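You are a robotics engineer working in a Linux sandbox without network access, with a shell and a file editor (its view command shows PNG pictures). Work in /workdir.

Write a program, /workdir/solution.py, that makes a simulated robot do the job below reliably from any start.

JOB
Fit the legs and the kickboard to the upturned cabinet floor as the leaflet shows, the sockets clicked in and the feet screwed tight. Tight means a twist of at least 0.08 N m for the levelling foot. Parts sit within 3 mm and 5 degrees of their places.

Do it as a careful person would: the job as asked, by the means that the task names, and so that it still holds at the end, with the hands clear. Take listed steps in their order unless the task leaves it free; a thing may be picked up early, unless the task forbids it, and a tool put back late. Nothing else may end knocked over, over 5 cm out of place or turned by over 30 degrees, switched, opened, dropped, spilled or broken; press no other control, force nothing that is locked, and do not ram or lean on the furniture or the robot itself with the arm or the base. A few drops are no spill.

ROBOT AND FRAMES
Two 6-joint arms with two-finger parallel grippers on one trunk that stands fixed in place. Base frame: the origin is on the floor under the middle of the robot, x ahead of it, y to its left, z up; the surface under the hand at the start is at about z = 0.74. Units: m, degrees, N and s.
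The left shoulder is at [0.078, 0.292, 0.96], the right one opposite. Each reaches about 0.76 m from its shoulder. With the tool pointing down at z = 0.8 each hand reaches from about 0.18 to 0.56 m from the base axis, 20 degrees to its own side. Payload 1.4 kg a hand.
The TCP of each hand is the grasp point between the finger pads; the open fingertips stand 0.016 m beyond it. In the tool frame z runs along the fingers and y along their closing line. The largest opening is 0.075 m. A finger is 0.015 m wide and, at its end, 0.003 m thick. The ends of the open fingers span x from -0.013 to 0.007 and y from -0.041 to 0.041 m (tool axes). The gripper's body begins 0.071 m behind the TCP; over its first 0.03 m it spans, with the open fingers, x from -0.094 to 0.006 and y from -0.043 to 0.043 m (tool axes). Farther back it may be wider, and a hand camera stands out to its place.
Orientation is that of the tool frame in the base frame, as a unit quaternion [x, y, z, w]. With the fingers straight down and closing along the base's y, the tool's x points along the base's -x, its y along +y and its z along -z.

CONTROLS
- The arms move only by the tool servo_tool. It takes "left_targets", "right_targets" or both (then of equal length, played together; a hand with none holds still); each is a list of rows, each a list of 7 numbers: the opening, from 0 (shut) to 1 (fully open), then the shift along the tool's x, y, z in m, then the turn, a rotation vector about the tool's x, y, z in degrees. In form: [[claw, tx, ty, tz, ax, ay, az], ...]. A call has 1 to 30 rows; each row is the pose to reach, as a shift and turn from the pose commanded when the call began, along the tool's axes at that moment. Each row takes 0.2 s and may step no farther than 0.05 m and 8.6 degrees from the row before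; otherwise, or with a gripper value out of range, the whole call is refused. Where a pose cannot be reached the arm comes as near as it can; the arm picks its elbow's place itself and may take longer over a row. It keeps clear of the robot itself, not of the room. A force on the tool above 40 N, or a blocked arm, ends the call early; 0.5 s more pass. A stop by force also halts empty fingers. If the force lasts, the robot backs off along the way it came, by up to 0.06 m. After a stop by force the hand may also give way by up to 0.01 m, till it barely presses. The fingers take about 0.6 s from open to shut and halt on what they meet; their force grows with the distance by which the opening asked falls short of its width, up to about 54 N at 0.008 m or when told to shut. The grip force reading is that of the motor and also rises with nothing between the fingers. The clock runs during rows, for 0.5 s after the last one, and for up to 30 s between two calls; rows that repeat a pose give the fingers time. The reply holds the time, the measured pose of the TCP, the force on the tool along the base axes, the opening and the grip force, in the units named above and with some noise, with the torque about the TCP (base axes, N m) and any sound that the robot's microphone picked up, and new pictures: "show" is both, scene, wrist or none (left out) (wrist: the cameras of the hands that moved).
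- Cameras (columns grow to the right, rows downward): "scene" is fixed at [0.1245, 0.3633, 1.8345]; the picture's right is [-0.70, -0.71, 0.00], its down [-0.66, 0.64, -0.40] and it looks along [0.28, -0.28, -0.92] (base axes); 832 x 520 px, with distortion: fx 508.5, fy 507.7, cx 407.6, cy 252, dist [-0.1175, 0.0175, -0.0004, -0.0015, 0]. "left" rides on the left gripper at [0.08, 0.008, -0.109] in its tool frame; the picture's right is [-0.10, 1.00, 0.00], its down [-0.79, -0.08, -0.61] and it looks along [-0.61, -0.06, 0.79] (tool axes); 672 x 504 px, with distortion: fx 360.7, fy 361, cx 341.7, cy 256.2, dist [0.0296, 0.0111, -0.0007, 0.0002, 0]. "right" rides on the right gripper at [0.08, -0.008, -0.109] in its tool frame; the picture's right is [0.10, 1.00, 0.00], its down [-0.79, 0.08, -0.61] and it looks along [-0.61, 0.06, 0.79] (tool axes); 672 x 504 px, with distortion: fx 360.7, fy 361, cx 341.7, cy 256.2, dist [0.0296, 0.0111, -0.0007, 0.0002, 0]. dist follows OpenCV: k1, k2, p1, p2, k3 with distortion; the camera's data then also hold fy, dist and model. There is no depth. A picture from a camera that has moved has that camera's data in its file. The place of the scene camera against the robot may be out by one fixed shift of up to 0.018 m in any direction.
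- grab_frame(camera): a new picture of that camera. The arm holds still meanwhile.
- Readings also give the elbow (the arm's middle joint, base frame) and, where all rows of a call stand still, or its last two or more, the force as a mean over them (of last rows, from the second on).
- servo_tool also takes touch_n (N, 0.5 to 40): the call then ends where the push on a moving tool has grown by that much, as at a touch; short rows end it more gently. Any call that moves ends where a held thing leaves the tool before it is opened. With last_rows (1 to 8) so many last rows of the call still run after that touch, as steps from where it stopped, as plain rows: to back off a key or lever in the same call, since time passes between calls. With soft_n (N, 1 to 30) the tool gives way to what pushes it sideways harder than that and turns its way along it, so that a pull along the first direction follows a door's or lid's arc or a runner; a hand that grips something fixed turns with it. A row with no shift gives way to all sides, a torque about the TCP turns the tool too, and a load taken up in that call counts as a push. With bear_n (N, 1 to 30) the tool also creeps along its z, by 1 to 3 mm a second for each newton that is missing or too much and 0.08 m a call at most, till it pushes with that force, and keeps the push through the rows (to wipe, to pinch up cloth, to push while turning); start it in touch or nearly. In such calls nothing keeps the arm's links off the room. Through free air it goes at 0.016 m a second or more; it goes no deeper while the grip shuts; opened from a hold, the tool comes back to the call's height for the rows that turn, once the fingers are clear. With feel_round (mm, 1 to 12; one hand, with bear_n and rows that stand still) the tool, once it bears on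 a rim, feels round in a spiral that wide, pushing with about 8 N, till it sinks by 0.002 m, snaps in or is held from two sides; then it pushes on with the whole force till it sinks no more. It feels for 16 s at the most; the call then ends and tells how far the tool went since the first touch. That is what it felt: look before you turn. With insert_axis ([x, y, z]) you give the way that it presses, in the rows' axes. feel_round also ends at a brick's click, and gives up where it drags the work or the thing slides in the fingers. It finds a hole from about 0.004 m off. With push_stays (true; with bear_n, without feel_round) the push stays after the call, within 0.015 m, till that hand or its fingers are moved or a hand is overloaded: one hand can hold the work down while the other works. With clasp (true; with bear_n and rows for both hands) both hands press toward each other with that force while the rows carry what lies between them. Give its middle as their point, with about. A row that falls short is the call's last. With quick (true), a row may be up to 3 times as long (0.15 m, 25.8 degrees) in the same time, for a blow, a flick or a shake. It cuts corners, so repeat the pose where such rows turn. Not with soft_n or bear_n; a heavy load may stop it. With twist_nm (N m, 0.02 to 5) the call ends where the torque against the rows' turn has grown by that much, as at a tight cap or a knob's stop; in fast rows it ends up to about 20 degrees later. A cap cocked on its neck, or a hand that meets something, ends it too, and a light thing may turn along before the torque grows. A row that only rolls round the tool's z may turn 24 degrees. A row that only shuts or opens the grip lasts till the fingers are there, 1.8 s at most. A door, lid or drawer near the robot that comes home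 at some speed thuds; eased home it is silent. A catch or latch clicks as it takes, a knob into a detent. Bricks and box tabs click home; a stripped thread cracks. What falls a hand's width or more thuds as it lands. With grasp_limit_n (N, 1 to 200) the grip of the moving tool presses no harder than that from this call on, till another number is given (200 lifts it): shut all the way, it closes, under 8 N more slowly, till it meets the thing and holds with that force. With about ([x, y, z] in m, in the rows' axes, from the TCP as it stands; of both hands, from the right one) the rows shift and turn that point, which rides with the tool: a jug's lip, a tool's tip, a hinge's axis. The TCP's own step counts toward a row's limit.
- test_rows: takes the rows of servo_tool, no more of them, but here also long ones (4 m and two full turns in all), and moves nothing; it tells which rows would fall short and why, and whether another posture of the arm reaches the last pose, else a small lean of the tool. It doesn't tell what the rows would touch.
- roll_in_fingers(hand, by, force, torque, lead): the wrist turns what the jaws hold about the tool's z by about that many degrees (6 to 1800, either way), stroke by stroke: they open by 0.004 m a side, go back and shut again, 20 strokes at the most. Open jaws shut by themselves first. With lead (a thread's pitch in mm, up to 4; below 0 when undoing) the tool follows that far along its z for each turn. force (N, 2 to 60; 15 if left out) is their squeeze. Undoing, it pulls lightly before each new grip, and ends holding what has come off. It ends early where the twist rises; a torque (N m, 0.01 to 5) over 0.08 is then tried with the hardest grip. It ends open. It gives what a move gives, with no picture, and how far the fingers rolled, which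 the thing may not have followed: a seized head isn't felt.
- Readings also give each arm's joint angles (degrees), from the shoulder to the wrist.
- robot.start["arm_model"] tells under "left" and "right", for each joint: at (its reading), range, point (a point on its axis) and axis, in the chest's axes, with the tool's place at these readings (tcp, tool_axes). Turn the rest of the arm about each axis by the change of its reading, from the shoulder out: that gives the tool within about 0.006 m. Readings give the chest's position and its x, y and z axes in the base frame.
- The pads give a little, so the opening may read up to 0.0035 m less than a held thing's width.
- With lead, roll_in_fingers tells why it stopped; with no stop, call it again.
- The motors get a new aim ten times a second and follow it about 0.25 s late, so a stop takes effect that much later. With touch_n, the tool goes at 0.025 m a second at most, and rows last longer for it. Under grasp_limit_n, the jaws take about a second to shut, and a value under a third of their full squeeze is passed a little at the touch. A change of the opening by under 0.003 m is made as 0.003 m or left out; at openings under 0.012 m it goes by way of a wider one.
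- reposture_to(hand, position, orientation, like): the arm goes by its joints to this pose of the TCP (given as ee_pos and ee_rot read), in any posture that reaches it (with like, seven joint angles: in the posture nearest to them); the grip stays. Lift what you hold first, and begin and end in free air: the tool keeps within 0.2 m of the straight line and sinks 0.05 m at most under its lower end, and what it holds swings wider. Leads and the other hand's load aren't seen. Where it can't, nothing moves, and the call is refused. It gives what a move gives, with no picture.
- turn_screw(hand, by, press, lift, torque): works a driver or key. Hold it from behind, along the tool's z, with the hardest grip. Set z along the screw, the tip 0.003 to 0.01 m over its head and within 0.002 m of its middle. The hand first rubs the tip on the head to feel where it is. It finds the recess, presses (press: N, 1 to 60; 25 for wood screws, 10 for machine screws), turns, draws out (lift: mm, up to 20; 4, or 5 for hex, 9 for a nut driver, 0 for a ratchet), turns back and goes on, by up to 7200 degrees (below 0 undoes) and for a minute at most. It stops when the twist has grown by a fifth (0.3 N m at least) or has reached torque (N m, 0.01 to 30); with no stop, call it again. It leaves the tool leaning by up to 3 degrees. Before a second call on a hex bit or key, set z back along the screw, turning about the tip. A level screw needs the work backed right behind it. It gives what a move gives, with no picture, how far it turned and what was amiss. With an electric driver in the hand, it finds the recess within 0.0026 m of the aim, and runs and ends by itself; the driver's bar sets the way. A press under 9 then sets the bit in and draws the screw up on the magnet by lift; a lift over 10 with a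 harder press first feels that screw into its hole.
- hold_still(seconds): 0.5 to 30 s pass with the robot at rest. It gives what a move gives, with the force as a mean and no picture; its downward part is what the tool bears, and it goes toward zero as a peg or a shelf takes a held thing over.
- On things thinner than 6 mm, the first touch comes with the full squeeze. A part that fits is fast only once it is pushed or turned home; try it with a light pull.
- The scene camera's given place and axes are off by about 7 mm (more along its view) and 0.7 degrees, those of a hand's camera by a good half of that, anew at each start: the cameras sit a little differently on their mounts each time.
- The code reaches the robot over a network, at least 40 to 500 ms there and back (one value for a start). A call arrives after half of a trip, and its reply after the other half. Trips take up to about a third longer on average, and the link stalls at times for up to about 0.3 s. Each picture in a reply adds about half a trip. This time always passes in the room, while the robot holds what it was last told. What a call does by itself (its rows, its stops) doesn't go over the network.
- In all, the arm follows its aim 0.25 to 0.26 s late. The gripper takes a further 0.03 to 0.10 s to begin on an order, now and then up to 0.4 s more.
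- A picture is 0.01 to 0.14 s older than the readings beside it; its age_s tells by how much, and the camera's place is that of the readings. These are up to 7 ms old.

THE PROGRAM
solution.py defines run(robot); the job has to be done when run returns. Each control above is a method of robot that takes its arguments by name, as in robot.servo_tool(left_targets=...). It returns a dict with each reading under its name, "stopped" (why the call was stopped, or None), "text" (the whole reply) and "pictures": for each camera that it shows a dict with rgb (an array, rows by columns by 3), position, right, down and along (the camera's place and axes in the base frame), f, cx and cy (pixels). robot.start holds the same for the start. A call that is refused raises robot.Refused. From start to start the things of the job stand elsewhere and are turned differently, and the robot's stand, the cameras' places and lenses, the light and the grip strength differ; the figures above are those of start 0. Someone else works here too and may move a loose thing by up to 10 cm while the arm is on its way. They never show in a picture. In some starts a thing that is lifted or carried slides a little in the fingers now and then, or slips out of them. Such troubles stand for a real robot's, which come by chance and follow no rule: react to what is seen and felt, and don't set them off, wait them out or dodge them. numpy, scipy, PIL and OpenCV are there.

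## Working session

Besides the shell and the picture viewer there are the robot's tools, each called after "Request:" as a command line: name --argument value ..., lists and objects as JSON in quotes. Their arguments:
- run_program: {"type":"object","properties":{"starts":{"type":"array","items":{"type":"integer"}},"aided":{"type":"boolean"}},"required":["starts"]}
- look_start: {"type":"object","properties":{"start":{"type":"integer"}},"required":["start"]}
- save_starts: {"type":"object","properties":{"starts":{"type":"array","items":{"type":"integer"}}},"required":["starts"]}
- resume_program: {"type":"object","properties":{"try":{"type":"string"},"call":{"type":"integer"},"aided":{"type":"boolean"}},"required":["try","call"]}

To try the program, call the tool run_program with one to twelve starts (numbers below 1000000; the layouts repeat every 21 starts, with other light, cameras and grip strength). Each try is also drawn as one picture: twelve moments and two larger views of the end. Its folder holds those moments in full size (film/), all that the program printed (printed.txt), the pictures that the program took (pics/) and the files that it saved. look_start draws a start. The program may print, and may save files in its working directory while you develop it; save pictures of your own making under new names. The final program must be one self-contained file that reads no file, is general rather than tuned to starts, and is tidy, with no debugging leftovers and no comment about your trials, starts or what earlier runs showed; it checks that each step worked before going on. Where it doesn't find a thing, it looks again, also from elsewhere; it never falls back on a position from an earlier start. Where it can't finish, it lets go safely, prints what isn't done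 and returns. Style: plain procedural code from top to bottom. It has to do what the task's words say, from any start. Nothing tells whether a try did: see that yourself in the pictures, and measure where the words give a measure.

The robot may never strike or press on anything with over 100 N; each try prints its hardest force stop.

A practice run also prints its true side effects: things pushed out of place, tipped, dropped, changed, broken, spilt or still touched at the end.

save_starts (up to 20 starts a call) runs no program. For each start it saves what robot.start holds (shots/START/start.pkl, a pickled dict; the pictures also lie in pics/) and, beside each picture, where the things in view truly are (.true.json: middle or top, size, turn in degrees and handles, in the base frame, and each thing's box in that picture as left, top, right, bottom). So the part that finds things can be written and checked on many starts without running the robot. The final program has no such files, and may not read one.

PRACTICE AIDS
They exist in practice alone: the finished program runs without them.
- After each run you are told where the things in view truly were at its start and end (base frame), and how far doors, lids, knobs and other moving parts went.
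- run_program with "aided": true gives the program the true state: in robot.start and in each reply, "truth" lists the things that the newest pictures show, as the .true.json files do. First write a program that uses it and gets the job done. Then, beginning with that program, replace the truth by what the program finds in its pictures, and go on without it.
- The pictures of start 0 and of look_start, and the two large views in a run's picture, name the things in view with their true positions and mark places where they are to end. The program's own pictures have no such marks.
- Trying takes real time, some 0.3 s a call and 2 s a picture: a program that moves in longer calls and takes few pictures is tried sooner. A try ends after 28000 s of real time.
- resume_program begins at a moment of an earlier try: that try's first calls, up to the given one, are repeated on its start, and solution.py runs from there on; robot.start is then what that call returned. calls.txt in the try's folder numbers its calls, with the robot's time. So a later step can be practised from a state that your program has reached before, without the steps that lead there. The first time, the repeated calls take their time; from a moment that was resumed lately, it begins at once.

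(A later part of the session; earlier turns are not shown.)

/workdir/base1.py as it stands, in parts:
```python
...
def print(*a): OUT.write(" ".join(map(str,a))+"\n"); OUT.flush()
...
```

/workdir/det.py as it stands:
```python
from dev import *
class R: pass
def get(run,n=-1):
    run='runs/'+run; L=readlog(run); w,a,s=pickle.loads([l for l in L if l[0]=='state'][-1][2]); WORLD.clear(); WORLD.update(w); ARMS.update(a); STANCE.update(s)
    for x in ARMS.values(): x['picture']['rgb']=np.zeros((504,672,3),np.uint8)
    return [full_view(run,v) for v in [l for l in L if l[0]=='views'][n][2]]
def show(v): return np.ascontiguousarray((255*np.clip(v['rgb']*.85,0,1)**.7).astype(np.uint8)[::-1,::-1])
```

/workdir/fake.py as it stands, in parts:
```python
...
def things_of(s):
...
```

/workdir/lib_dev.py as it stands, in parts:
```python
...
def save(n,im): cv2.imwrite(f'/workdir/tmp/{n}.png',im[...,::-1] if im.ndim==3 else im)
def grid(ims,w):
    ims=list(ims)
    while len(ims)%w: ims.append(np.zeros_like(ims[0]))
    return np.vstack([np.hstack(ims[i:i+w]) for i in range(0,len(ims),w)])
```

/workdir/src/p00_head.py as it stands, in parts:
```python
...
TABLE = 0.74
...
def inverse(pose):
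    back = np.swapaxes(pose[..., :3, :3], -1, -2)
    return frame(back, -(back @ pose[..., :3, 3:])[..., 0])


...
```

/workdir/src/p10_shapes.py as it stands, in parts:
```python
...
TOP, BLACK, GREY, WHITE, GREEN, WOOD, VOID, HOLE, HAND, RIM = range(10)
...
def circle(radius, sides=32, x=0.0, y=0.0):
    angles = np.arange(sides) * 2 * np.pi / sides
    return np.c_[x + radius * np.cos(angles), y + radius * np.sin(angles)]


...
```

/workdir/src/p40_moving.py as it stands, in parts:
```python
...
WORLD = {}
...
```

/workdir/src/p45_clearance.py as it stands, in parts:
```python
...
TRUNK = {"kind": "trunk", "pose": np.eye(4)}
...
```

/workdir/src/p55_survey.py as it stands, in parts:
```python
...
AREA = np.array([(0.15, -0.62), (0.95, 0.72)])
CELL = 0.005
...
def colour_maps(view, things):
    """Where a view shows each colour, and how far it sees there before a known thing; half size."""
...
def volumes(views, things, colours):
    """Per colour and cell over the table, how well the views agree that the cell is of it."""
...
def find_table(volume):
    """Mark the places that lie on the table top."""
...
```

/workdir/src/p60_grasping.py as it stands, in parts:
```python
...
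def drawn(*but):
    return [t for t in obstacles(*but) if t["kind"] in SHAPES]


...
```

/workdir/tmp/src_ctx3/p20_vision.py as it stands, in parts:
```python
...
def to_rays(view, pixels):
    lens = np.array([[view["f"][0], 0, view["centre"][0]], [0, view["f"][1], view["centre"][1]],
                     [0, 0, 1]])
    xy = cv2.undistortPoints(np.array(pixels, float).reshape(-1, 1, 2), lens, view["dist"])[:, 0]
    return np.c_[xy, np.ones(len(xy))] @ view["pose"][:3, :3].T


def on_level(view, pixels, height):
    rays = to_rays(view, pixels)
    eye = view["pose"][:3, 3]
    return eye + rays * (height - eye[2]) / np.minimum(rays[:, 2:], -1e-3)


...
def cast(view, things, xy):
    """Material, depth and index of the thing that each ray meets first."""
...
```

```bash
cd /workdir; cat dev.py fake.py build.py exp5.py exp6.py exp7.py exp8.py; cat tmp/d2.py
```

```text
import glob as _g, pickle, json, sys
from lib_dev import *
for _f in sorted(_g.glob('/workdir/src/p*.py')): exec(compile(open(_f).read(),_f,'exec'))
np.set_printoptions(suppress=True,linewidth=200,precision=2)
def rep_cam(p):
    U,_,V=np.linalg.svd(np.array([p['right'],p['down'],p['along']]).T); return frame(U@V,p['position'])
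def rep_tool(r,h): return frame(Rotation.from_quat(r[h+'_ee_rot']).as_matrix(),r[h+'_ee_pos'])
def draw(view,things,others=(),scale=3,crop=True,size=None,gamma=.7):
    pts,n,c=visible_edges(view,list(things),list(others),2,1.5); U=project(view,pts)
    im=(255*np.clip(view['rgb']*.85,0,1)**gamma).astype(np.uint8)
    if crop:
        m=project(view,apply(things[0]['pose'],np.vstack([p['points'] for p in SHAPES[things[0]['kind']]]))); lo,hi=m.min(0),m.max(0); c=(lo+hi)/2; half=min(max(hi-lo)/2+12,330); scale=(size or 380)/2/half; o=c-half; sz=(size or 380,)*2
    else: o=np.zeros(2); sz=(int(im.shape[1]*scale),int(im.shape[0]*scale))
    im=cv2.warpAffine(im,np.array([[scale,0,-o[0]*scale],[0,scale,-o[1]*scale]]),sz,flags=cv2.INTER_CUBIC)
    for u in (U-o)*scale: cv2.circle(im,(int(u[0]*16),int(u[1]*16)),10,(255,0,0),-1,cv2.LINE_AA,4)
    return im
def readlog(run):
    f=open(f'/workdir/{run}/log.pkl','rb'); out=[]
    while True:
        try: out.append(pickle.load(f))
        except EOFError: return out
_PM={}
def pic_file(run,call):
    import glob
    if run not in _PM:
        m={}
        for c in ('left','right','scene'):
            fs=sorted(glob.glob(f'/workdir/{run}/pics/*_{c}.png'),key=lambda f:int(f.split('/')[-1].split('_')[0]))
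            ns=[0]+[l[1] for l in readlog(run) if l[0]=='call' and c in l[4].get('pictures',{})]
            m.update({(n,c):f for n,f in zip(ns,fs)})
        _PM[run]=m
    return _PM[run][call]
def full_view(run,v):
    return dict(v,rgb=cv2.imread(pic_file(run,v['call'] or (0,v['hand'] or 'scene')))[...,::-1].astype(np.float32)/np.float32(v['white']))
"""Kinematic stand-in for the robot, for logic tests: python3 fake.py START [START..] runs solution.py"""
import sys, os, runpy, pickle, numpy as np, cv2
sys.path.insert(0,'/workdir')
import dev as D
from dev import *
from lib_dev import load, truth
KINDS={'cabinet leg':'leg','leg socket':'socket','levelling foot':'foot','plinth clip':'clip','cabinet floor':'floor','green kickboard':'board'}
NAMES={v:k for k,v in KINDS.items()}
def things_of(s):
    out=[]
    for t in truth(s):
        k=KINDS[t['name']]; T=frame(rot_z(t['yaw']*DEG),[*t['centre'][:2],t['foot_top_z'][0]])
        if k=='floor': T[2,3]=.756
        if k=='board': T=T@frame(place=(0,.0045,0))
        if k=='clip': T=T@frame(place=(0,-.0115,0))
        out.append({'kind':k,'pose':T})
    return out
class Refused(Exception): pass
class Fake:
    Refused=Refused
    def __init__(s,n):
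        s.r0=load(n); s.things=things_of(n); s.rng=np.random.default_rng(n); s.clock=0.; s.turned={}; s.heard=None
        s.q={h:read_joints(h,s.r0) for h in HANDS}; s.cmd={h:tool_at(h,s.q[h]) for h in HANDS}
        s.off={h:s.rng.normal(0,1.*DEG,6) for h in HANDS}; s.open={h:.075 for h in HANDS}; s.held={h:None for h in HANDS}
        s.X={h:inverse(s.cmd[h])@picture_pose(s.r0['pictures'][h]) for h in HANDS}; s.way={h:np.zeros(6) for h in HANDS}
        s.start=s.reply(['scene','left','right'])
    def true(s,h): return tool_at(h,s.q[h]+s.off[h]+joint_error(h,s.q[h],s.way[h],ERRORS))
    def pic(s,c):
        p=dict(s.r0['pictures'][c]); p['dist']=np.zeros(5); own=[]
        if c=='scene': T=picture_pose(p)
        else:
            R=tool_at(c,s.q[c])@s.X[c]; T=s.true(c)@s.X[c]; p.update(position=R[:3,3],right=R[:3,0],down=R[:3,1],along=R[:3,2]); own=hand_things(s.true(c),s.open[c])
        H,W=p['rgb'].shape[:2]; v=make_view(p,T,1); im=np.zeros((2*H,2*W,3),np.uint8); im[:]=COLOURS[TOP]*190
        fl=[t for t in s.things if t['kind']=='floor'][0]; items=[]
        for t in floor_things(fl['pose'])+[t for t in s.things if t is not fl]+own:
            for pc in SHAPES.get(t['kind'],[]):
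                P=apply(inverse(T)@t['pose'],pc['points'])
                if P[:,2].max()<.02: continue
                if P[:,2].min()<.02:
                    E=apply(inverse(T)@t['pose'],pc['edges']); E=E[(E[:,0,2]-.02)*(E[:,1,2]-.02)<0]
                    P=np.vstack([P[P[:,2]>=.02],E[:,0]+(E[:,1]-E[:,0])*((.02-E[:,0,2])/(E[:,1,2]-E[:,0,2]))[:,None]])
                d=np.linalg.norm(apply(t['pose'],pc['middle'])-T[:3,3])
                if t['kind'] in('floor','holes'): d={RIM:30,WHITE:20,HOLE:10}[pc['material']]
                if t['kind']=='board' and pc['material']==BLACK: d=np.linalg.norm(apply(t['pose'],(0,0,.057))-T[:3,3])+(1e-4 if apply(inverse(t['pose']),T[:3,3])[1]>0 else -1e-4)
                items.append((d,to_pixels(v,P[:,:2]/P[:,2:]),pc['material']))
        for d,U,m in sorted(items,key=lambda a:-a[0]):
            cv2.fillConvexPoly(im,cv2.convexHull(np.round(np.clip(U*2+.5,-2e4,2e4)*16).astype(np.int32)),(COLOURS[m]*190).tolist(),8,4)
        p['rgb']=cv2.GaussianBlur(cv2.resize(im,(W,H),interpolation=cv2.INTER_AREA),(0,0),.7); return p
    def reply(s,cams=()):
        r={'stopped':None,'text':'','clock':s.clock,'pictures':{c:s.pic(c) for c in cams}}
        if s.heard: r['heard']=s.heard; s.heard=None
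        for h in HANDS:
            T=tool_at(h,s.q[h]); r.update({h+'_ee_pos':T[:3,3].round(4),h+'_ee_rot':Rotation.from_matrix(T[:3,:3]).as_quat().round(3),h+'_joint angles':np.insert(s.q[h]/DEG,2,0).round(1),h+'_opening':s.open[h],h+'_grasp_force':50. if s.held[h] else 0.,h+'_wrist_force':[0,0,0],h+'_mean force':[0,0,0],h+'_wrist_torque':[0,0,0]})
        r['truth']=[{'name':NAMES[t['kind']],'centre':apply(t['pose'],{'clip':(0,.0115,0),'board':(0,-.0045,0)}.get(t['kind'],(0,0,0))).round(3).tolist(),'foot_top_z':[round(t['pose'][2,3],3),0],'yaw':round(yaw_of(t['pose'])/DEG),'tilt':round(tilt_of(t['pose'])/DEG)} for t in s.things if t['kind'] in NAMES]
        return r
    def grab_frame(s,camera): return {'pictures':{camera:s.pic(camera)}}
    def hold_still(s,seconds): s.clock+=seconds; return s.reply()
    def goto(s,h,T):
        c=joints_for(h,T); s.cmd[h]=T
        if np.abs(tool_at(h,c)-T).max()>1e-4 or leeway(c)<-6.5*DEG: print('FAKE out of reach',h,c/DEG)
        old=s.q[h]; s.q[h]=np.clip(s.q[h],c-FRICTION,c+FRICTION); s.way[h]=np.tanh(3*(c-s.q[h])/FRICTION)
        if s.held[h]:
            t=s.held[h][0]; was=t['pose']; P=s.true(h)@s.held[h][1]; fl=[t for t in s.things if t['kind']=='floor'][0]['pose']; loc=apply(inverse(fl),was[:3,3])
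            low=.756 if abs(loc[0])<.17 and abs(loc[1])<.12 else .74
            if t['kind'] in FITS and np.linalg.norm(SEATS[:,:2]-loc[:2],axis=1).min()<.004: low=.756+FITS[t['kind']][0]+(max(0,.016-s.turned.get(id(t),0)*.004/2/np.pi) if t['kind']=='foot' else 0)
            if P[2,3]<low-1e-4 and was[2,2]>.9:
                if t['kind']=='foot' and low>.8:
                    d=-wrap(yaw_of(P)-yaw_of(was)); d=min(d,4*2*np.pi-s.turned.get(id(t),0)); s.turned[id(t)]=s.turned.get(id(t),0)+d; was=frame(rot_z(-d)@was[:3,:3],was[:3,3])
                if t['kind']=='socket' and low<.75 and low>.741 and not t.get('snapped') and P[2,3]<low-.01: t['snapped']=True; s.heard='snap'
                P=frame(was[:3,:3],(*was[:2,3],low)); q=joints_for(h,P@inverse(s.held[h][1])); s.q[h]=q-s.off[h]-joint_error(h,q-s.off[h],s.way[h],ERRORS)
            t['pose']=s.true(h)@s.held[h][1]
    def reposture_to(s,hand,position,orientation): s.goto(hand,frame(Rotation.from_quat(orientation).as_matrix(),position)); return s.reply()
    def servo_tool(s,show=None,**k):
        moved=[]
        for h in HANDS:
            rows=k.get(h+'_targets')
            if not rows: continue
            moved.append(h); C=s.cmd[h]; last=C; assert 1<=len(rows)<=30
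            for row in rows:
                T=C@frame(turn_of(np.array(row[4:])*DEG),row[1:4]); d=step_between(last,T); last=T
                if np.linalg.norm(d[:3])>.05 or np.linalg.norm(d[3:])>8.6*DEG: raise Refused('step %s'%d)
                s.goto(h,T); s.clock+=.2; w=row[0]*.075
                if s.held[h] and w>s.open[h]: s.held[h]=None
                if not s.held[h]:
                    if w<s.open[h]:
                        for t in s.things:
                            wd={'socket':.045,'leg':.032,'clip':.04,'foot':.054,'board':.016}.get(t['kind'])
                            if wd and w<wd<s.open[h] and distance_to(t,apply(s.true(h),[(0,0,.01)]))[0]<0.001: s.held[h]=(t,inverse(s.true(h))@t['pose']); w=wd
                    s.open[h]=w
        s.clock+=.7
        return s.reply({'wrist':moved,'scene':['scene'],'both':moved+['scene']}.get(show,[]))
if __name__=='__main__':
    for n in map(int,sys.argv[1:]):
        d=f'/workdir/tmp/fake{n}'; os.system(f'rm -rf {d}; mkdir -p {d}'); os.chdir(d)
        runpy.run_path('/workdir/solution.py')['run'](Fake(n))
import sys,glob,re,pickle,base64
# build.py release | build.py dev [extra.py ..] [RUN:CALL]
src=''.join(open(f).read() for f in sorted(glob.glob('/workdir/src/p*.py')))
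if sys.argv[1]=='release':
    src=''.join(l for l in src.splitlines(True) if not l.rstrip().endswith('#D')).rstrip()+'\n'
else:
    src+='\n'+open('/workdir/hooks.py').read()
    for a in sys.argv[2:]:
        if ':' in a:
            run,n=a.split(':'); f=open(f'/workdir/runs/{run}/log.pkl','rb')
            while True:
                l=pickle.load(f)
                if l[0]=='state' and l[1]==int(n): break
            src+='\n_STATE=(%d,%r)\n'%(l[1],base64.b64encode(l[2]))
        else: src+='\n'+open(a).read()
    src+='\nrun=_logged(run)\n'
compile(src,'solution.py','exec'); open('/workdir/solution.py','w').write(src); print(len(src.splitlines()),'lines')
def setup(robot,hands):
    begin(robot)
    for h in HANDS:
        v=hand_view(h,robot.start); fit=sight_floor(v)
        if fit and not WORLD['floor']: know_floor(v,fit)
    th=truth_things(robot.start)
    WORLD['things']+=[t for t in th if t['kind']!='floor']
    for h in HANDS: park(h)
    for h in hands:
        calibration_tour(h); park(h)
    retruth()
    dbg('floor',WORLD['floor']['pose'][:3,3]/MM,yaw_of(WORLD['floor']['pose'])/DEG); dbg_truth('floor',np.zeros(2),robot.start)
    WORLD['views']=[]
def retruth():
    th=truth_things(send('left',np.array([ARMS['left']['aim']]),show='scene'))
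    G=WORLD['floor']['pose']@inverse([t for t in th if t['kind']=='floor'][0]['pose'])
    keep=[t for t in WORLD['things'] if 'seat' in t]
    new=[dict(t,pose=G@t['pose']) for t in th if t['kind']!='floor']
    WORLD['things']=[WORLD['floor']]+keep+[t for t in new if not any(k['kind']==t['kind'] and np.linalg.norm(k['pose'][:2,3]-t['pose'][:2,3])<.02 for k in keep)]
def bring(kind,seats):
    for k in range(5):
        p=direct_plan([t for t in WORLD['things'] if t['kind']==kind and 'seat' not in t],seats)
        if not p: dbg('NO PLAN',kind,seats); return None,None,None
        h=p['hand']; dbg('PLAN',kind,p['seat'],h,joints_for(h,p['thing']['pose']@p['grip'])/DEG)
        park(other_hand(h))
        try:
            if pick(p): return h,p['seat'],enter(h,p['seat'],p['turn'])
        except RuntimeError as e:
            dbg('RETRY',str(e))
            if ARMS[h]['held']: raise
            set_claw(h,WIDEST); park(h); retruth()
def done(h,seat,home,rise):
    t=ARMS[h]['held']['thing']; v=let_go(h,rise); dbg_truth(t['kind'],home[:2,3]); t.update(seat=seat); 
    f=measure(v,t,spread(3,3)); dbg('HOME ERR',mmd(step_between(home,f['pose']))); t['pose']=home
    dbg_state(t['kind'])
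def free(kind,seats): return [s for s in seats if not fitted(kind,s)]
def run(robot):
    if _STATE: restore(robot)
    else: setup(robot,HANDS); dbg_state('setup')
    for k in range(2):
        if not free('socket',(2,3)): break
        h,seat,home=bring('socket',free('socket',(2,3))); WORLD['sounds']=''
        if not h: continue
        for f in (8,16,22,28,34):
            lower(h,home,-.0005,f)
            if 'snap' in WORLD['sounds']: break
        done(h,seat,home,.045)
    for k in range(2):
        if not free('leg',(2,3)): break
        h,seat,home=bring('leg',free('leg',(2,3)))
        if not h: continue
        for z,f in ((.002,0),(-.001,4)): lower(h,home,z,f)
        done(h,seat,home,.06)
    for k in range(2):
        if not free('clip',(2,3)): break
        h,seat,home=bring('clip',free('clip',(2,3)))
        if not h: continue
        for z,f in ((.03,0),(.005,0),(-.001,4)): lower(h,home,z,f)
        done(h,seat,home,.11)
    h,seat,home=bring('foot',[3])
    for z,f in ((.02,0),(.014,0),(.01,0)): lower(h,home,z,f,show='wrist'); dbg_truth('foot',home[:2,3])
    done(h,seat,home,.03)
def run(robot):
    restore(robot)
    h='right'; t=fitted('foot',3); home=t['pose'].copy(); z=.0113; n=0
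    for k in range(12):
        top=over(home,z+.055)[:3,3]
        b=np.arctan2(*(top-SHOULDER[h])[1::-1]); turns=hand_turn(b+np.arange(66,-67,-6)*DEG,20*DEG)
        tools=frame(turns,top)@frame(place=-PAD)
        if not k: dbg('stroke',joints_for(h,tools[[0,-1]])/DEG,strain(h,tools,.075,obstacles(t,fitted('leg',3)),.012))
        set_claw(h,.075,grasp_limit_n=15)
        if not k: glide(h,tools[len(tools)//2])
        r=follow(h,joints_for(h,tools[::-1] if k else tools[len(tools)//2::-1]),rest=2,show='wrist')
        dbg_truth('foot',home[:2,3]); dbg_truth('clip',home[:2,3])
        tr=[x for x in r['truth'] if 'foot' in x['name'] and x['foot_top_z'][0]>.8]; z=tr[0]['foot_top_z'][0]-.8267
        set_claw(h,0,6)
        r=follow(h,joints_for(h,tools),free=False,rest=2,twist_nm=.15); dbg_arm('turned',h,tools[-1])
        if r['stopped']:
            n+=1
            if z<.0015: break
    dbg_state('tight')
    r=set_claw(h,0,4,show='wrist'); dbg_truth('foot',home[:2,3]); dbg_truth('leg',home[:2,3])
    set_claw(h,0,6,grasp_limit_n=200)
    T=tool_now(h)
    for a in (1,2,3,4,6,8,10,12,15,18,22):
        G=frame(rot_z(-a*DEG),top)@frame(place=-top)@T
        r=follow(h,joints_for(h,G),free=False,rest=3,show='wrist'); dbg_arm('twist %d'%a,h,G); dbg_truth('foot',home[:2,3])
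    set_claw(h,.075,show='wrist'); dbg_truth('foot',home[:2,3])
def err(tag,h,home): dbg(tag,mmd(step_between(np.eye(4),inverse(home)@part_now(h))),'lag',((ARMS[h]['aim']-ARMS[h]['q'])/DEG).round(1))
def run(robot):
    restore(robot)
    for h in HANDS: park(h)
    b=[t for t in WORLD['things'] if t['kind']=='board'][0]
    p=board_plan(b); p['lean']=max(p['lean'],6*DEG); h=p['hand']; w=other_hand(h); dbg('PLAN',h,p['cost'],p['lean']/DEG,joints_for(h,leaned(b['pose'],p['lean'])@p['grip'])/DEG,apply(p['grip'],PAD))
    take_board(p)
    home=WORLD['floor']['pose']@home_of('board',0)
    start=home@frame(place=(0,.02,.04))
    travel(h,joints_for(h,tool_for(h,start)),.4,show='both'); dbg_truth('board',home[:2,3])
    bb=dict(b,pose=part_now(h))
    travel(w,best_lookout(w,[[bb],floor_group()],apply(home,[(-.115,0,.035),(.115,0,.035)])),rest=2)
    home=watch_board(h); err('first',h,home); dbg_state('board')
    for k in range(4):
        run_in(h,joints_for(h,tool_for(h,home@frame(place=(0,.005,.032))))); err('run_in',h,home)
        home=watch_board(h); err('seen',h,home)
        m=step_between(np.eye(4),inverse(home)@part_now(h))
        if abs(m[0])<.0015 and abs(m[5])<.6*DEG and abs(m[4])<1*DEG: break
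    side=-1.5*home[:3,1]
    for z,f in ((.028,0),(.022,0),(.014,0),(.006,0),(-.001,2)):
        lower(h,home@frame(place=(0,-.0013 if z>.01 else 0,0)),z,f,side*(z>.01),step=.001); err('lowered %d'%(z*1000),h,home); home=watch_board(h); err('seen',h,home)
    let_go(h,.04); send(h,np.array([ARMS[h]['aim']]),show='both'); dbg_truth('board',home[:2,3])
def run(robot):
    begin(robot)
    for h in HANDS:
        v=hand_view(h,robot.start); fit=sight_floor(v)
        if fit and not WORLD['floor']: know_floor(v,fit)
    for h in HANDS: park(h)
    for h in HANDS:
        calibration_tour(h); WORLD['views']+=survey_tour(h); park(h)
    _pk.dump(('views',_N[0],[slim_view(place_view(v)) for v in WORLD['views']]),_LOG)
    send('left',np.array([ARMS['left']['aim']]),show='scene')
    dbg('floor',WORLD['floor']['pose'][:3,3]/MM,yaw_of(WORLD['floor']['pose'])/DEG); dbg_truth('floor',np.zeros(2),robot.start)
import sys,time; sys.path.insert(0,'/workdir')
from det import *
ims=[]
def pic(a): return np.repeat(np.clip(a*127+127,0,255)[::-1,::-1,None],3,2).astype(np.uint8)
for s in (8,5,7,2):
    V=get('028_start%d'%s); t=time.time(); K=[TRUNK,WORLD['floor']]
    vol=volumes(V,K,(GREEN,WOOD,WHITE)); t1=time.time()
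    for kind,v,lay in (('board',vol[0],slice(1,None,4)),('block',vol[1],slice(5,12,2)),('leaflet',vol[2],slice(1,8,3))):
        R_=rests_of(kind)[0]; sc,ix=match(v,kind,R_,lay); c=np.unravel_index(sc.argmax(),sc.shape); K.append({'kind':kind,'pose':shifted(R_[ix[c]],PLACES[c])}); print(s,kind,'%.2f'%sc.max(),PLACES[c],yaw_of(K[-1]['pose'])/DEG)
    t2=time.time(); b=volumes(V,K,(BLACK,))[0]; print(t1-t,t2-t1,time.time()-t2)
    ims+=[pic(vol[0][...,15]),pic(vol[1][...,7]),pic(vol[2][...,2]),pic(b[...,2]),pic(b[...,6]),pic(b[...,11])]
save('a',grid(ims,6))
```

View /workdir/start0/pics/000_scene.png

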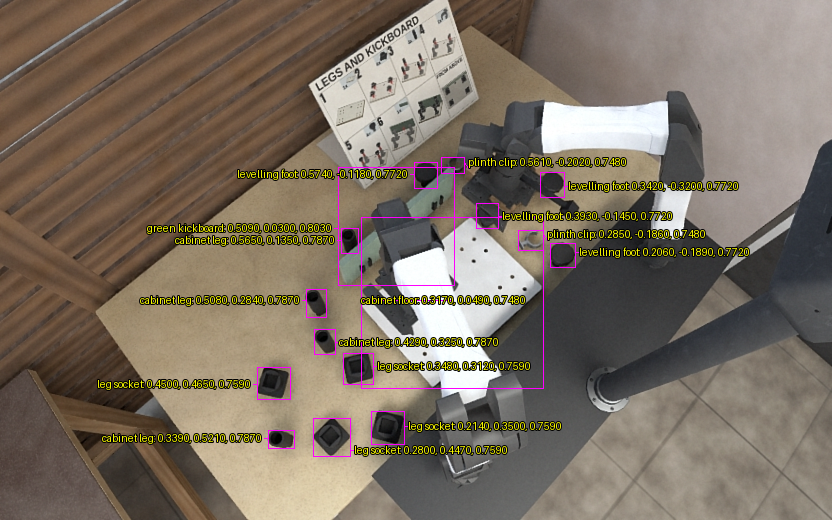

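```bash
cd /workdir; grep -v "^  " tmp/o1.txt tmp/o2.txt; cat lib_dev.py; head -60 tmp/o1.txt
```

```text
tmp/o1.txt:0 77s 17 ['socket [66. 97. -1.] y-30 t0']
tmp/o1.txt:1 78s 16 ['leg [121. -98.  -1.] y34 t0', 'clip [-4. -3.  1.] y-1 t0', 'socket [114. -68.  -1.] y41 t0', 'foot [-4. -1.  1.] y-1 t0']
tmp/o1.txt:2 141s 13 ['leg [ 193. -132.   -0.] y-15 t1', 'clip NONE', 'clip NONE', 'socket [168. -74.  -0.] y45 t0', 'foot [  60. -203.   -0.] y8 t0', 'socket [  10. -101.   -0.] y31 t0']
tmp/o1.txt:3 75s 17 ['leg [-2.  2. 96.] y-42 t180', 'leg [  42. -116.   -0.] y-10 t0']
tmp/o1.txt:4 69s 16 ['leg [326.  -5.   0.] y-35 t0', 'leg [ 3. -1. 95.] y-6 t180', 'socket [  44. -132.   -1.] y-6 t0']
tmp/o1.txt:5 50s 18 ['foot [ 61. -31.  31.] y-1 t76']
tmp/o2.txt:6 93s 17 ['clip [-167. -118.    1.] y-150 t0']
tmp/o2.txt:7 60s 17 ['leg [194. -71.   1.] y-26 t0', 'socket [-5.  1.  1.] y1 t0']
tmp/o2.txt:8 67s 18 ['foot [-16. -21.  26.] y-0 t54']
tmp/o2.txt:9 61s 17 ['leg [207. -76.  -0.] y-13 t0']
tmp/o2.txt:10 106s 16 ['leg [ 219. -122.   -0.] y11 t0', 'leg [ 0.  3. 94.] y12 t180', 'socket [133. -13.  -1.] y16 t0']
import pickle, json, numpy as np, cv2
def load(s): return pickle.load(open(f'/workdir/shots/{s}/start.pkl','rb'))
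def truth(s,c='scene'): return json.load(open(f'/workdir/shots/{s}/pics/000_{c}.true.json'))['things']
def save(n,im): cv2.imwrite(f'/workdir/tmp/{n}.png',im[...,::-1] if im.ndim==3 else im)
def grid(ims,w):
    ims=list(ims)
    while len(ims)%w: ims.append(np.zeros_like(ims[0]))
    return np.vstack([np.hstack(ims[i:i+w]) for i in range(0,len(ims),w)])
   leaflet 0.27 [ 0.79 -0.39] 141.0
   fixture board 0.36 [0.63, 0.86]
   fixture block 0.43 [0.95, 0.94]
   part [ 285. -195.  748.] clip 0 0.88 0.81
   part [350. 310. 759.] socket 0 0.77 0.92
   part [350. 310. 759.] socket 180 0.65 0.35
   part [350. 310. 759.] socket 105 0.68 0.34
   part [350. 310. 759.] foot 180 0.64 0.33
   part [350. 310. 759.] foot 50 0.52 0.29
   part [350. 310. 759.] foot 68 0.69 0.36
   part [350. 310. 759.] foot 85 0.64 0.32
   part [ 395. -145.  772.] socket 105 0.53 0.28
   part [ 395. -145.  772.] foot 0 0.76 0.96
   part [ 395. -145.  772.] foot 50 0.63 0.47
   part [ 345. -320.  772.] foot 0 0.75 0.89
   part [ 345. -320.  772.] foot 68 0.51 0.25
   part [ 560. -215.  748.] clip 0 0.75 0.84
   part [455. 465. 759.] socket 0 0.71 0.96
   part [455. 465. 759.] socket 180 0.58 0.38
   part [455. 465. 759.] socket 105 0.7 0.49
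   part [455. 465. 759.] foot 180 0.61 0.32
   part [455. 465. 759.] foot 50 0.51 0.4
   part [455. 465. 759.] foot 68 0.66 0.42
   part [455. 465. 759.] foot 85 0.63 0.38
   part [430. 325. 788.] leg 0 0.64 0.94
   part [430. 325. 788.] leg 180 0.6 0.75
   part [510. 285. 788.] leg 0 0.64 0.97
   part [510. 285. 788.] leg 180 0.61 0.82
   part [280. 450. 759.] socket 0 0.6 0.95
   part [280. 450. 759.] socket 180 0.55 0.46
   part [280. 450. 759.] socket 105 0.58 0.45
   part [280. 450. 759.] foot 180 0.52 0.34
   part [280. 450. 759.] foot 50 0.51 0.38
   part [280. 450. 759.] foot 68 0.58 0.37
   part [280. 450. 759.] foot 85 0.56 0.38
   part [565. 135. 788.] socket 105 0.35 0.21
   part [565. 135. 788.] leg 0 0.52 0.96
   part [565. 135. 788.] leg 180 0.5 0.86
   part [565. 135. 788.] foot 0 0.34 0.31
   part [340. 520. 788.] leg 0 0.5 0.85
   part [340. 520. 788.] leg 180 0.46 0.78
   part [340. 520. 788.] foot 0 0.34 0.23
   part [224. 356. 767.] socket 0 0.34 0.3
   part [224. 356. 767.] socket 180 0.39 0.29
   part [224. 356. 767.] socket 105 0.5 0.32
   part [224. 356. 767.] foot 180 0.42 0.27
   part [224. 356. 767.] foot 50 0.39 0.38
   part [224. 356. 767.] foot 68 0.46 0.34
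   part [224. 356. 767.] foot 85 0.45 0.29
   part [ 210. -190.  772.] socket 0 0.33 0.18
   part [ 210. -190.  772.] socket 180 0.34 0.22
   part [ 210. -190.  772.] socket 105 0.41 0.2
   part [ 210. -190.  772.] foot 0 0.49 0.85
   part [ 210. -190.  772.] foot 180 0.35 0.28
   part [ 210. -190.  772.] foot 50 0.39 0.27
   part [ 210. -190.  772.] foot 68 0.38 0.31
   part [ 210. -190.  772.] foot 85 0.36 0.23
   part [ 575. -120.  772.] foot 0 0.47 0.94
   part [218. 339. 767.] socket 0 0.33 0.33
   part [218. 339. 767.] socket 180 0.36 0.29
```

```bash
cd /workdir; cat > tmp/d5.py <<'E'
import sys,time; sys.path.insert(0,'/workdir')
from det import *
import fake
ims=[]
def pic(a): return np.repeat(np.clip(a*255,0,255)[:,:,None],3,2).astype(np.uint8)
for s in map(int,sys.argv[1:]):
    V=get('028_start%d'%s); K=drawn()
    top,white,black=volumes(V,K,(TOP,WHITE,BLACK)); find_table(top)
    th=fake.things_of(s); G=WORLD['floor']['pose']@inverse([t for t in th if t['kind']=='floor'][0]['pose'])
    for a in (top[...,0],white[...,1],white[...,8],black[...,3]):
        im=pic(a); im[~WORLD['table'],2]=160
        im=cv2.resize(im,None,fx=1.5,fy=1.5)
        for t in th:
            p=((G@t['pose'])[:2,3]-AREA[0])/CELL*1.5; cv2.circle(im,(int(p[1]),int(p[0])),2,(255,0,0),-1)
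        ims.append(im[::-1,::-1])
save('a',grid(ims,4))
E
python3 tmp/d5.py 0 2 4 10
```

```text
(no output)
```

View /workdir/tmp/a.png

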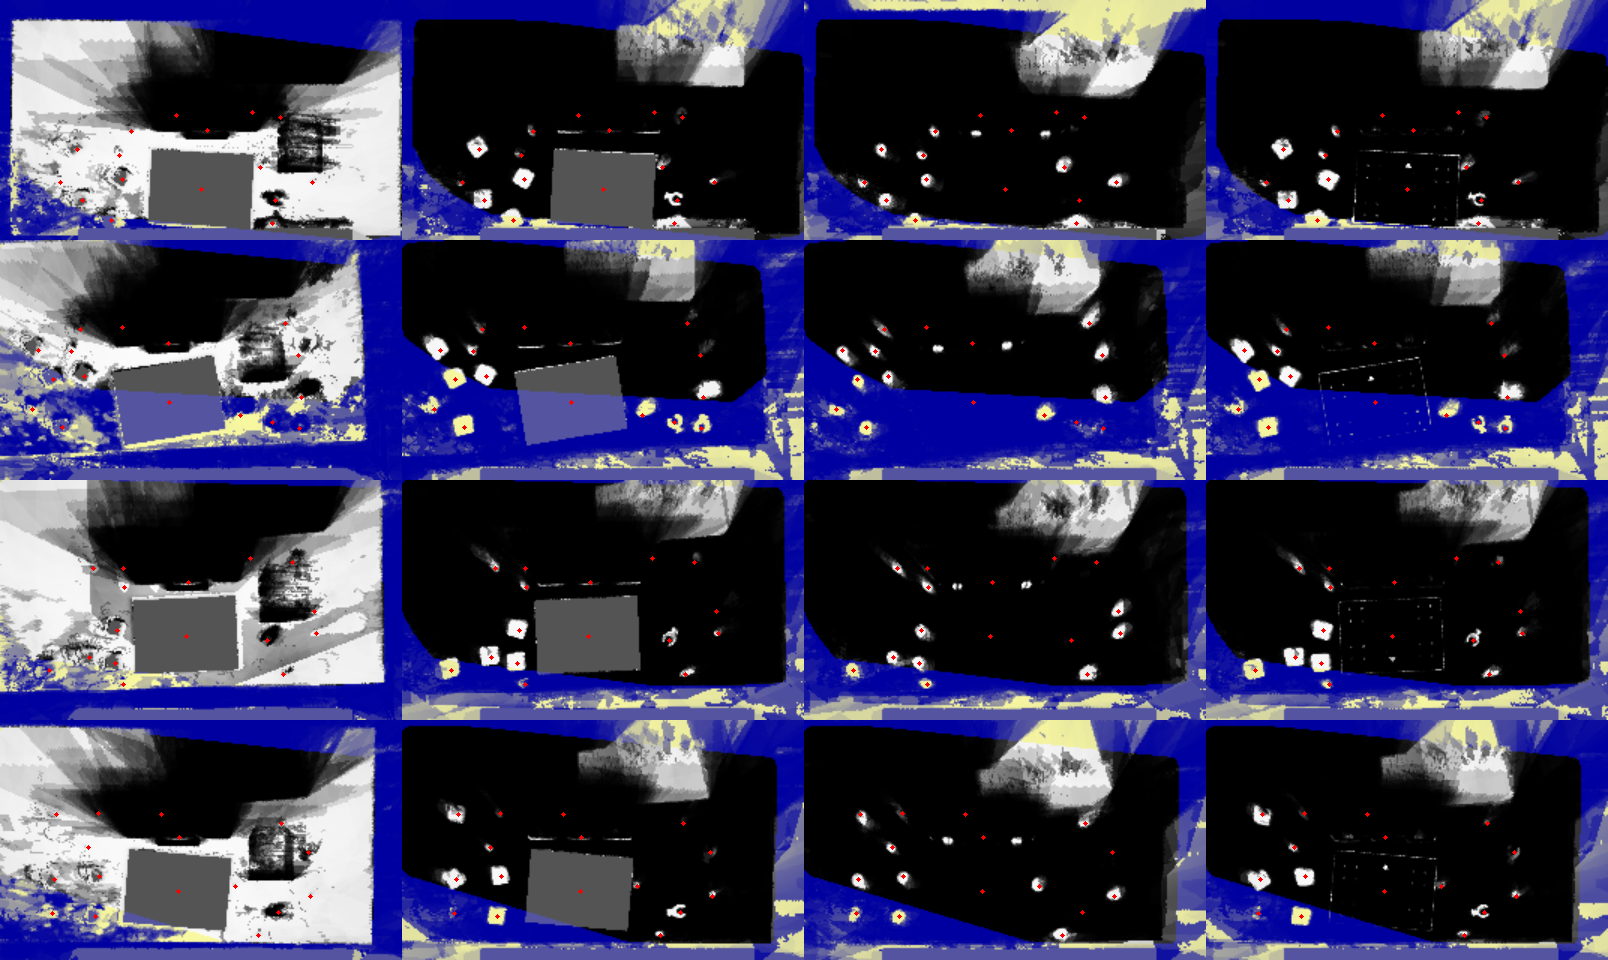

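```bash
cd /workdir; cat > tmp/d6.py <<'E'
import sys,time; sys.path.insert(0,'/workdir')
from det import *
V=get('028_start%d'%int(sys.argv[1])); ims=[]
for v in V[0:22:2]+V[22:44:3]:
    maps,depth=colour_maps(v,drawn()+[TRUNK]); a=cv2.resize(show(v),(252,189),interpolation=cv2.INTER_AREA)
    m=np.zeros(depth.shape+(3,),np.uint8); m[maps[TOP]>0]=(200,180,100); m[maps[BLACK]>0]=(0,0,255); m[maps[GREEN]>0]=(0,200,0); m[(maps[TOP]>0)&(maps[BLACK]>0)]=(255,0,255); m[np.isfinite(depth)]//=2
    ims+=[a,cv2.resize(np.ascontiguousarray(m[::-1,::-1]),(252,189))]
save('a',grid(ims,6))
E
python3 tmp/d6.py 2
```

```text
(no output)
```

View /workdir/tmp/a.png

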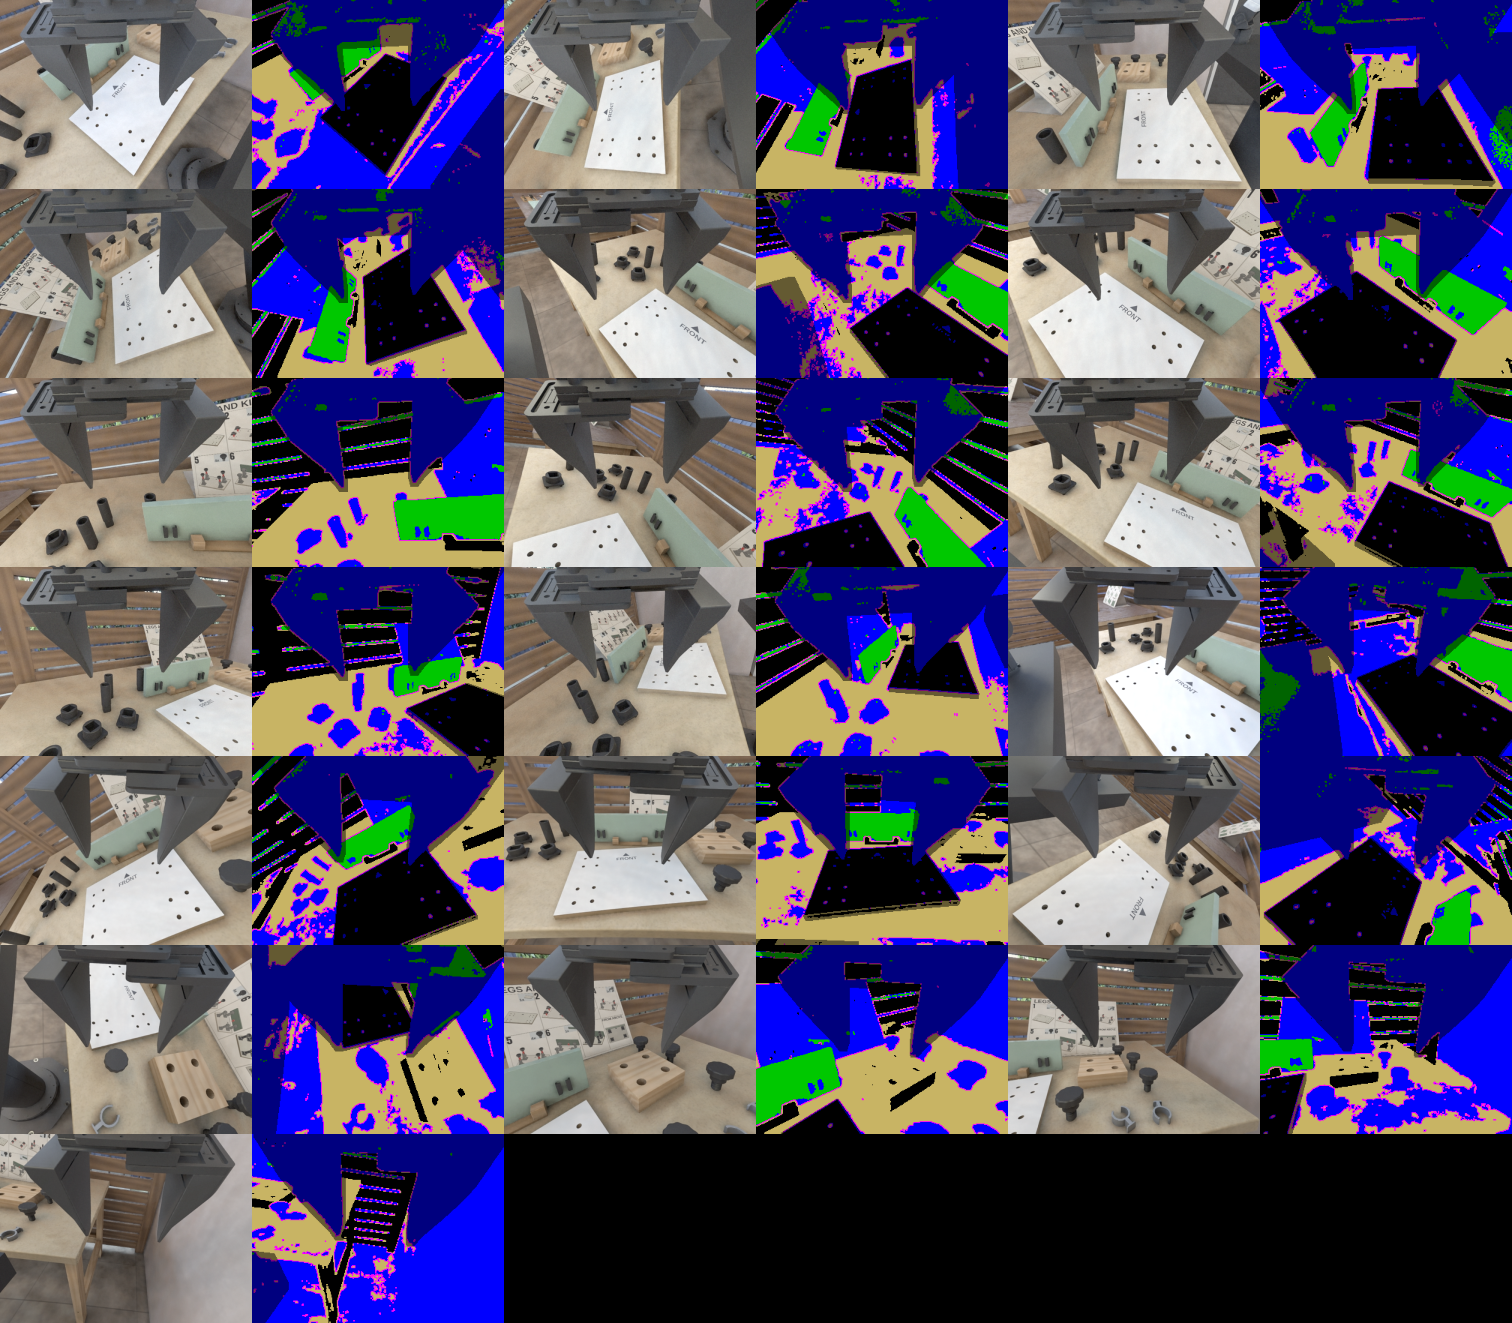

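```bash
cd /workdir; cat > tmp/d7.py <<'E'
import sys,time; sys.path.insert(0,'/workdir')
from det import *
import fake
for s in range(11):
    V=get('028_start%d'%s); th=fake.things_of(s); G=WORLD['floor']['pose']@inverse([t for t in th if t['kind']=='floor'][0]['pose'])
    th=[dict(t,pose=G@t['pose']) for t in th]; acc={}
    for v in V[::2]:
        rgb=cv2.GaussianBlur(v['rgb'],(0,0),1.0)[::4,::4]+.02; px=4*np.indices(rgb.shape[:2])[::-1].reshape(2,-1).T
        rays=to_rays(v,px)@v['pose'][:3,:3]; m,d,o=(a.reshape(rgb.shape[:2]) for a in cast(v,th+[TRUNK]+v['own'],rays[:,:2]))
        P=on_level(v,px,TABLE).reshape(*rgb.shape[:2],3); ok=(ndimage.maximum_filter(m,3)==ndimage.minimum_filter(m,3))&~ndimage.maximum_filter(m==HAND,7)
        fl=WORLD['floor']['pose'][:3,3]
        for k in (TOP,BLACK,GREY,GREEN):
            sel=ok&(m==k)
            if k==TOP: sel&=(P[...,0]>fl[0]-.08)&(P[...,0]<.5)&(P[...,1]>fl[1]+.15)&(P[...,1]<.6)&~ndimage.maximum_filter(m!=TOP,5)
            acc.setdefault(k,[]).append(rgb[sel])
    out=''
    for k in acc:
        c=np.vstack(acc[k]); out+=' | %s rb %s l %s'%('TBG?G'[k],np.percentile(c[:,0]/c[:,2],[2,10,50,90,98]).round(2),np.percentile(c.mean(1),[2,50,98]).round(2)) if k!=GREEN else ' | gr %s'%np.percentile(c[:,1]/c[:,0],[5,50,95]).round(2)
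    print(s,out)
E
python3 tmp/d7.py
```

```text
0  | T rb [1.27 1.31 1.36 1.4  1.43] l [0.5  0.72 0.98] | B rb [0.93 0.96 1.02 1.2  1.33] l [0.05 0.18 0.31] | G rb [0.94 0.95 1.   1.11 1.59] l [0.15 0.35 0.7 ] | gr [1.07 1.13 1.15]
1  | T rb [1.26 1.29 1.32 1.36 1.38] l [0.56 0.78 0.94] | B rb [0.94 0.97 1.07 1.21 1.3 ] l [0.05 0.17 0.28] | G rb [0.92 0.93 0.99 1.24 1.56] l [0.17 0.38 0.68] | gr [1.08 1.12 1.14]
2  | T rb [1.19 1.22 1.3  1.34 1.39] l [0.57 0.75 0.88] | B rb [0.87 0.92 1.06 1.18 1.25] l [0.05 0.17 0.3 ] | G rb [0.86 0.89 0.98 1.12 1.2 ] l [0.17 0.32 0.6 ] | gr [1.09 1.13 1.16]
3  | T rb [1.37 1.39 1.43 1.47 1.5 ] l [0.49 0.69 0.86] | B rb [1.02 1.04 1.12 1.31 1.49] l [0.08 0.19 0.31] | G rb [0.99 1.01 1.07 1.33 1.41] l [0.12 0.37 0.65] | gr [1.05 1.08 1.1 ]
4  | T rb [1.19 1.28 1.34 1.37 1.39] l [0.6  0.78 0.89] | B rb [0.82 0.91 1.03 1.18 1.29] l [0.05 0.18 0.28] | G rb [0.9  0.94 1.   1.59 1.66] l [0.19 0.39 0.73] | gr [1.09 1.13 1.16]
5  | T rb [1.28 1.3  1.34 1.38 1.4 ] l [0.53 0.72 0.86] | B rb [0.92 0.95 1.02 1.19 1.42] l [0.04 0.18 0.43] | G rb [0.93 0.94 0.98 1.11 1.12] l [0.18 0.36 0.71] | gr [1.09 1.14 1.16]
6  | T rb [1.24 1.3  1.37 1.4  1.42] l [0.48 0.71 0.95] | B rb [0.94 0.96 1.03 1.21 1.37] l [0.06 0.19 0.33] | G rb [0.96 0.97 1.04 1.59 1.68] l [0.18 0.38 0.73] | gr [1.09 1.13 1.14]
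7  | T rb [1.25 1.29 1.33 1.37 1.4 ] l [0.59 0.82 0.96] | B rb [0.9  0.94 1.01 1.17 1.29] l [0.06 0.19 0.29] | G rb [0.89 0.92 0.97 1.13 1.16] l [0.19 0.32 0.59] | gr [1.1  1.14 1.15]
8  | T rb [1.27 1.3  1.35 1.41 1.49] l [0.51 0.71 0.91] | B rb [0.95 0.97 1.08 1.25 1.44] l [0.05 0.19 0.36] | G rb [0.93 0.94 1.02 1.19 1.54] l [0.19 0.35 0.69] | gr [1.06 1.12 1.14]
9  | T rb [1.28 1.3  1.35 1.5  1.54] l [0.57 0.76 0.94] | B rb [0.91 0.96 1.05 1.22 1.36] l [0.06 0.21 0.41] | G rb [0.91 0.93 1.05 1.16 1.21] l [0.19 0.4  0.73] | gr [1.07 1.13 1.15]
10  | T rb [1.27 1.29 1.33 1.37 1.41] l [0.58 0.72 1.02] | B rb [0.97 0.99 1.05 1.22 1.33] l [0.07 0.19 0.3 ] | G rb [0.95 0.96 1.02 1.53 1.65] l [0.19 0.48 0.68] | gr [1.08 1.12 1.14]
```

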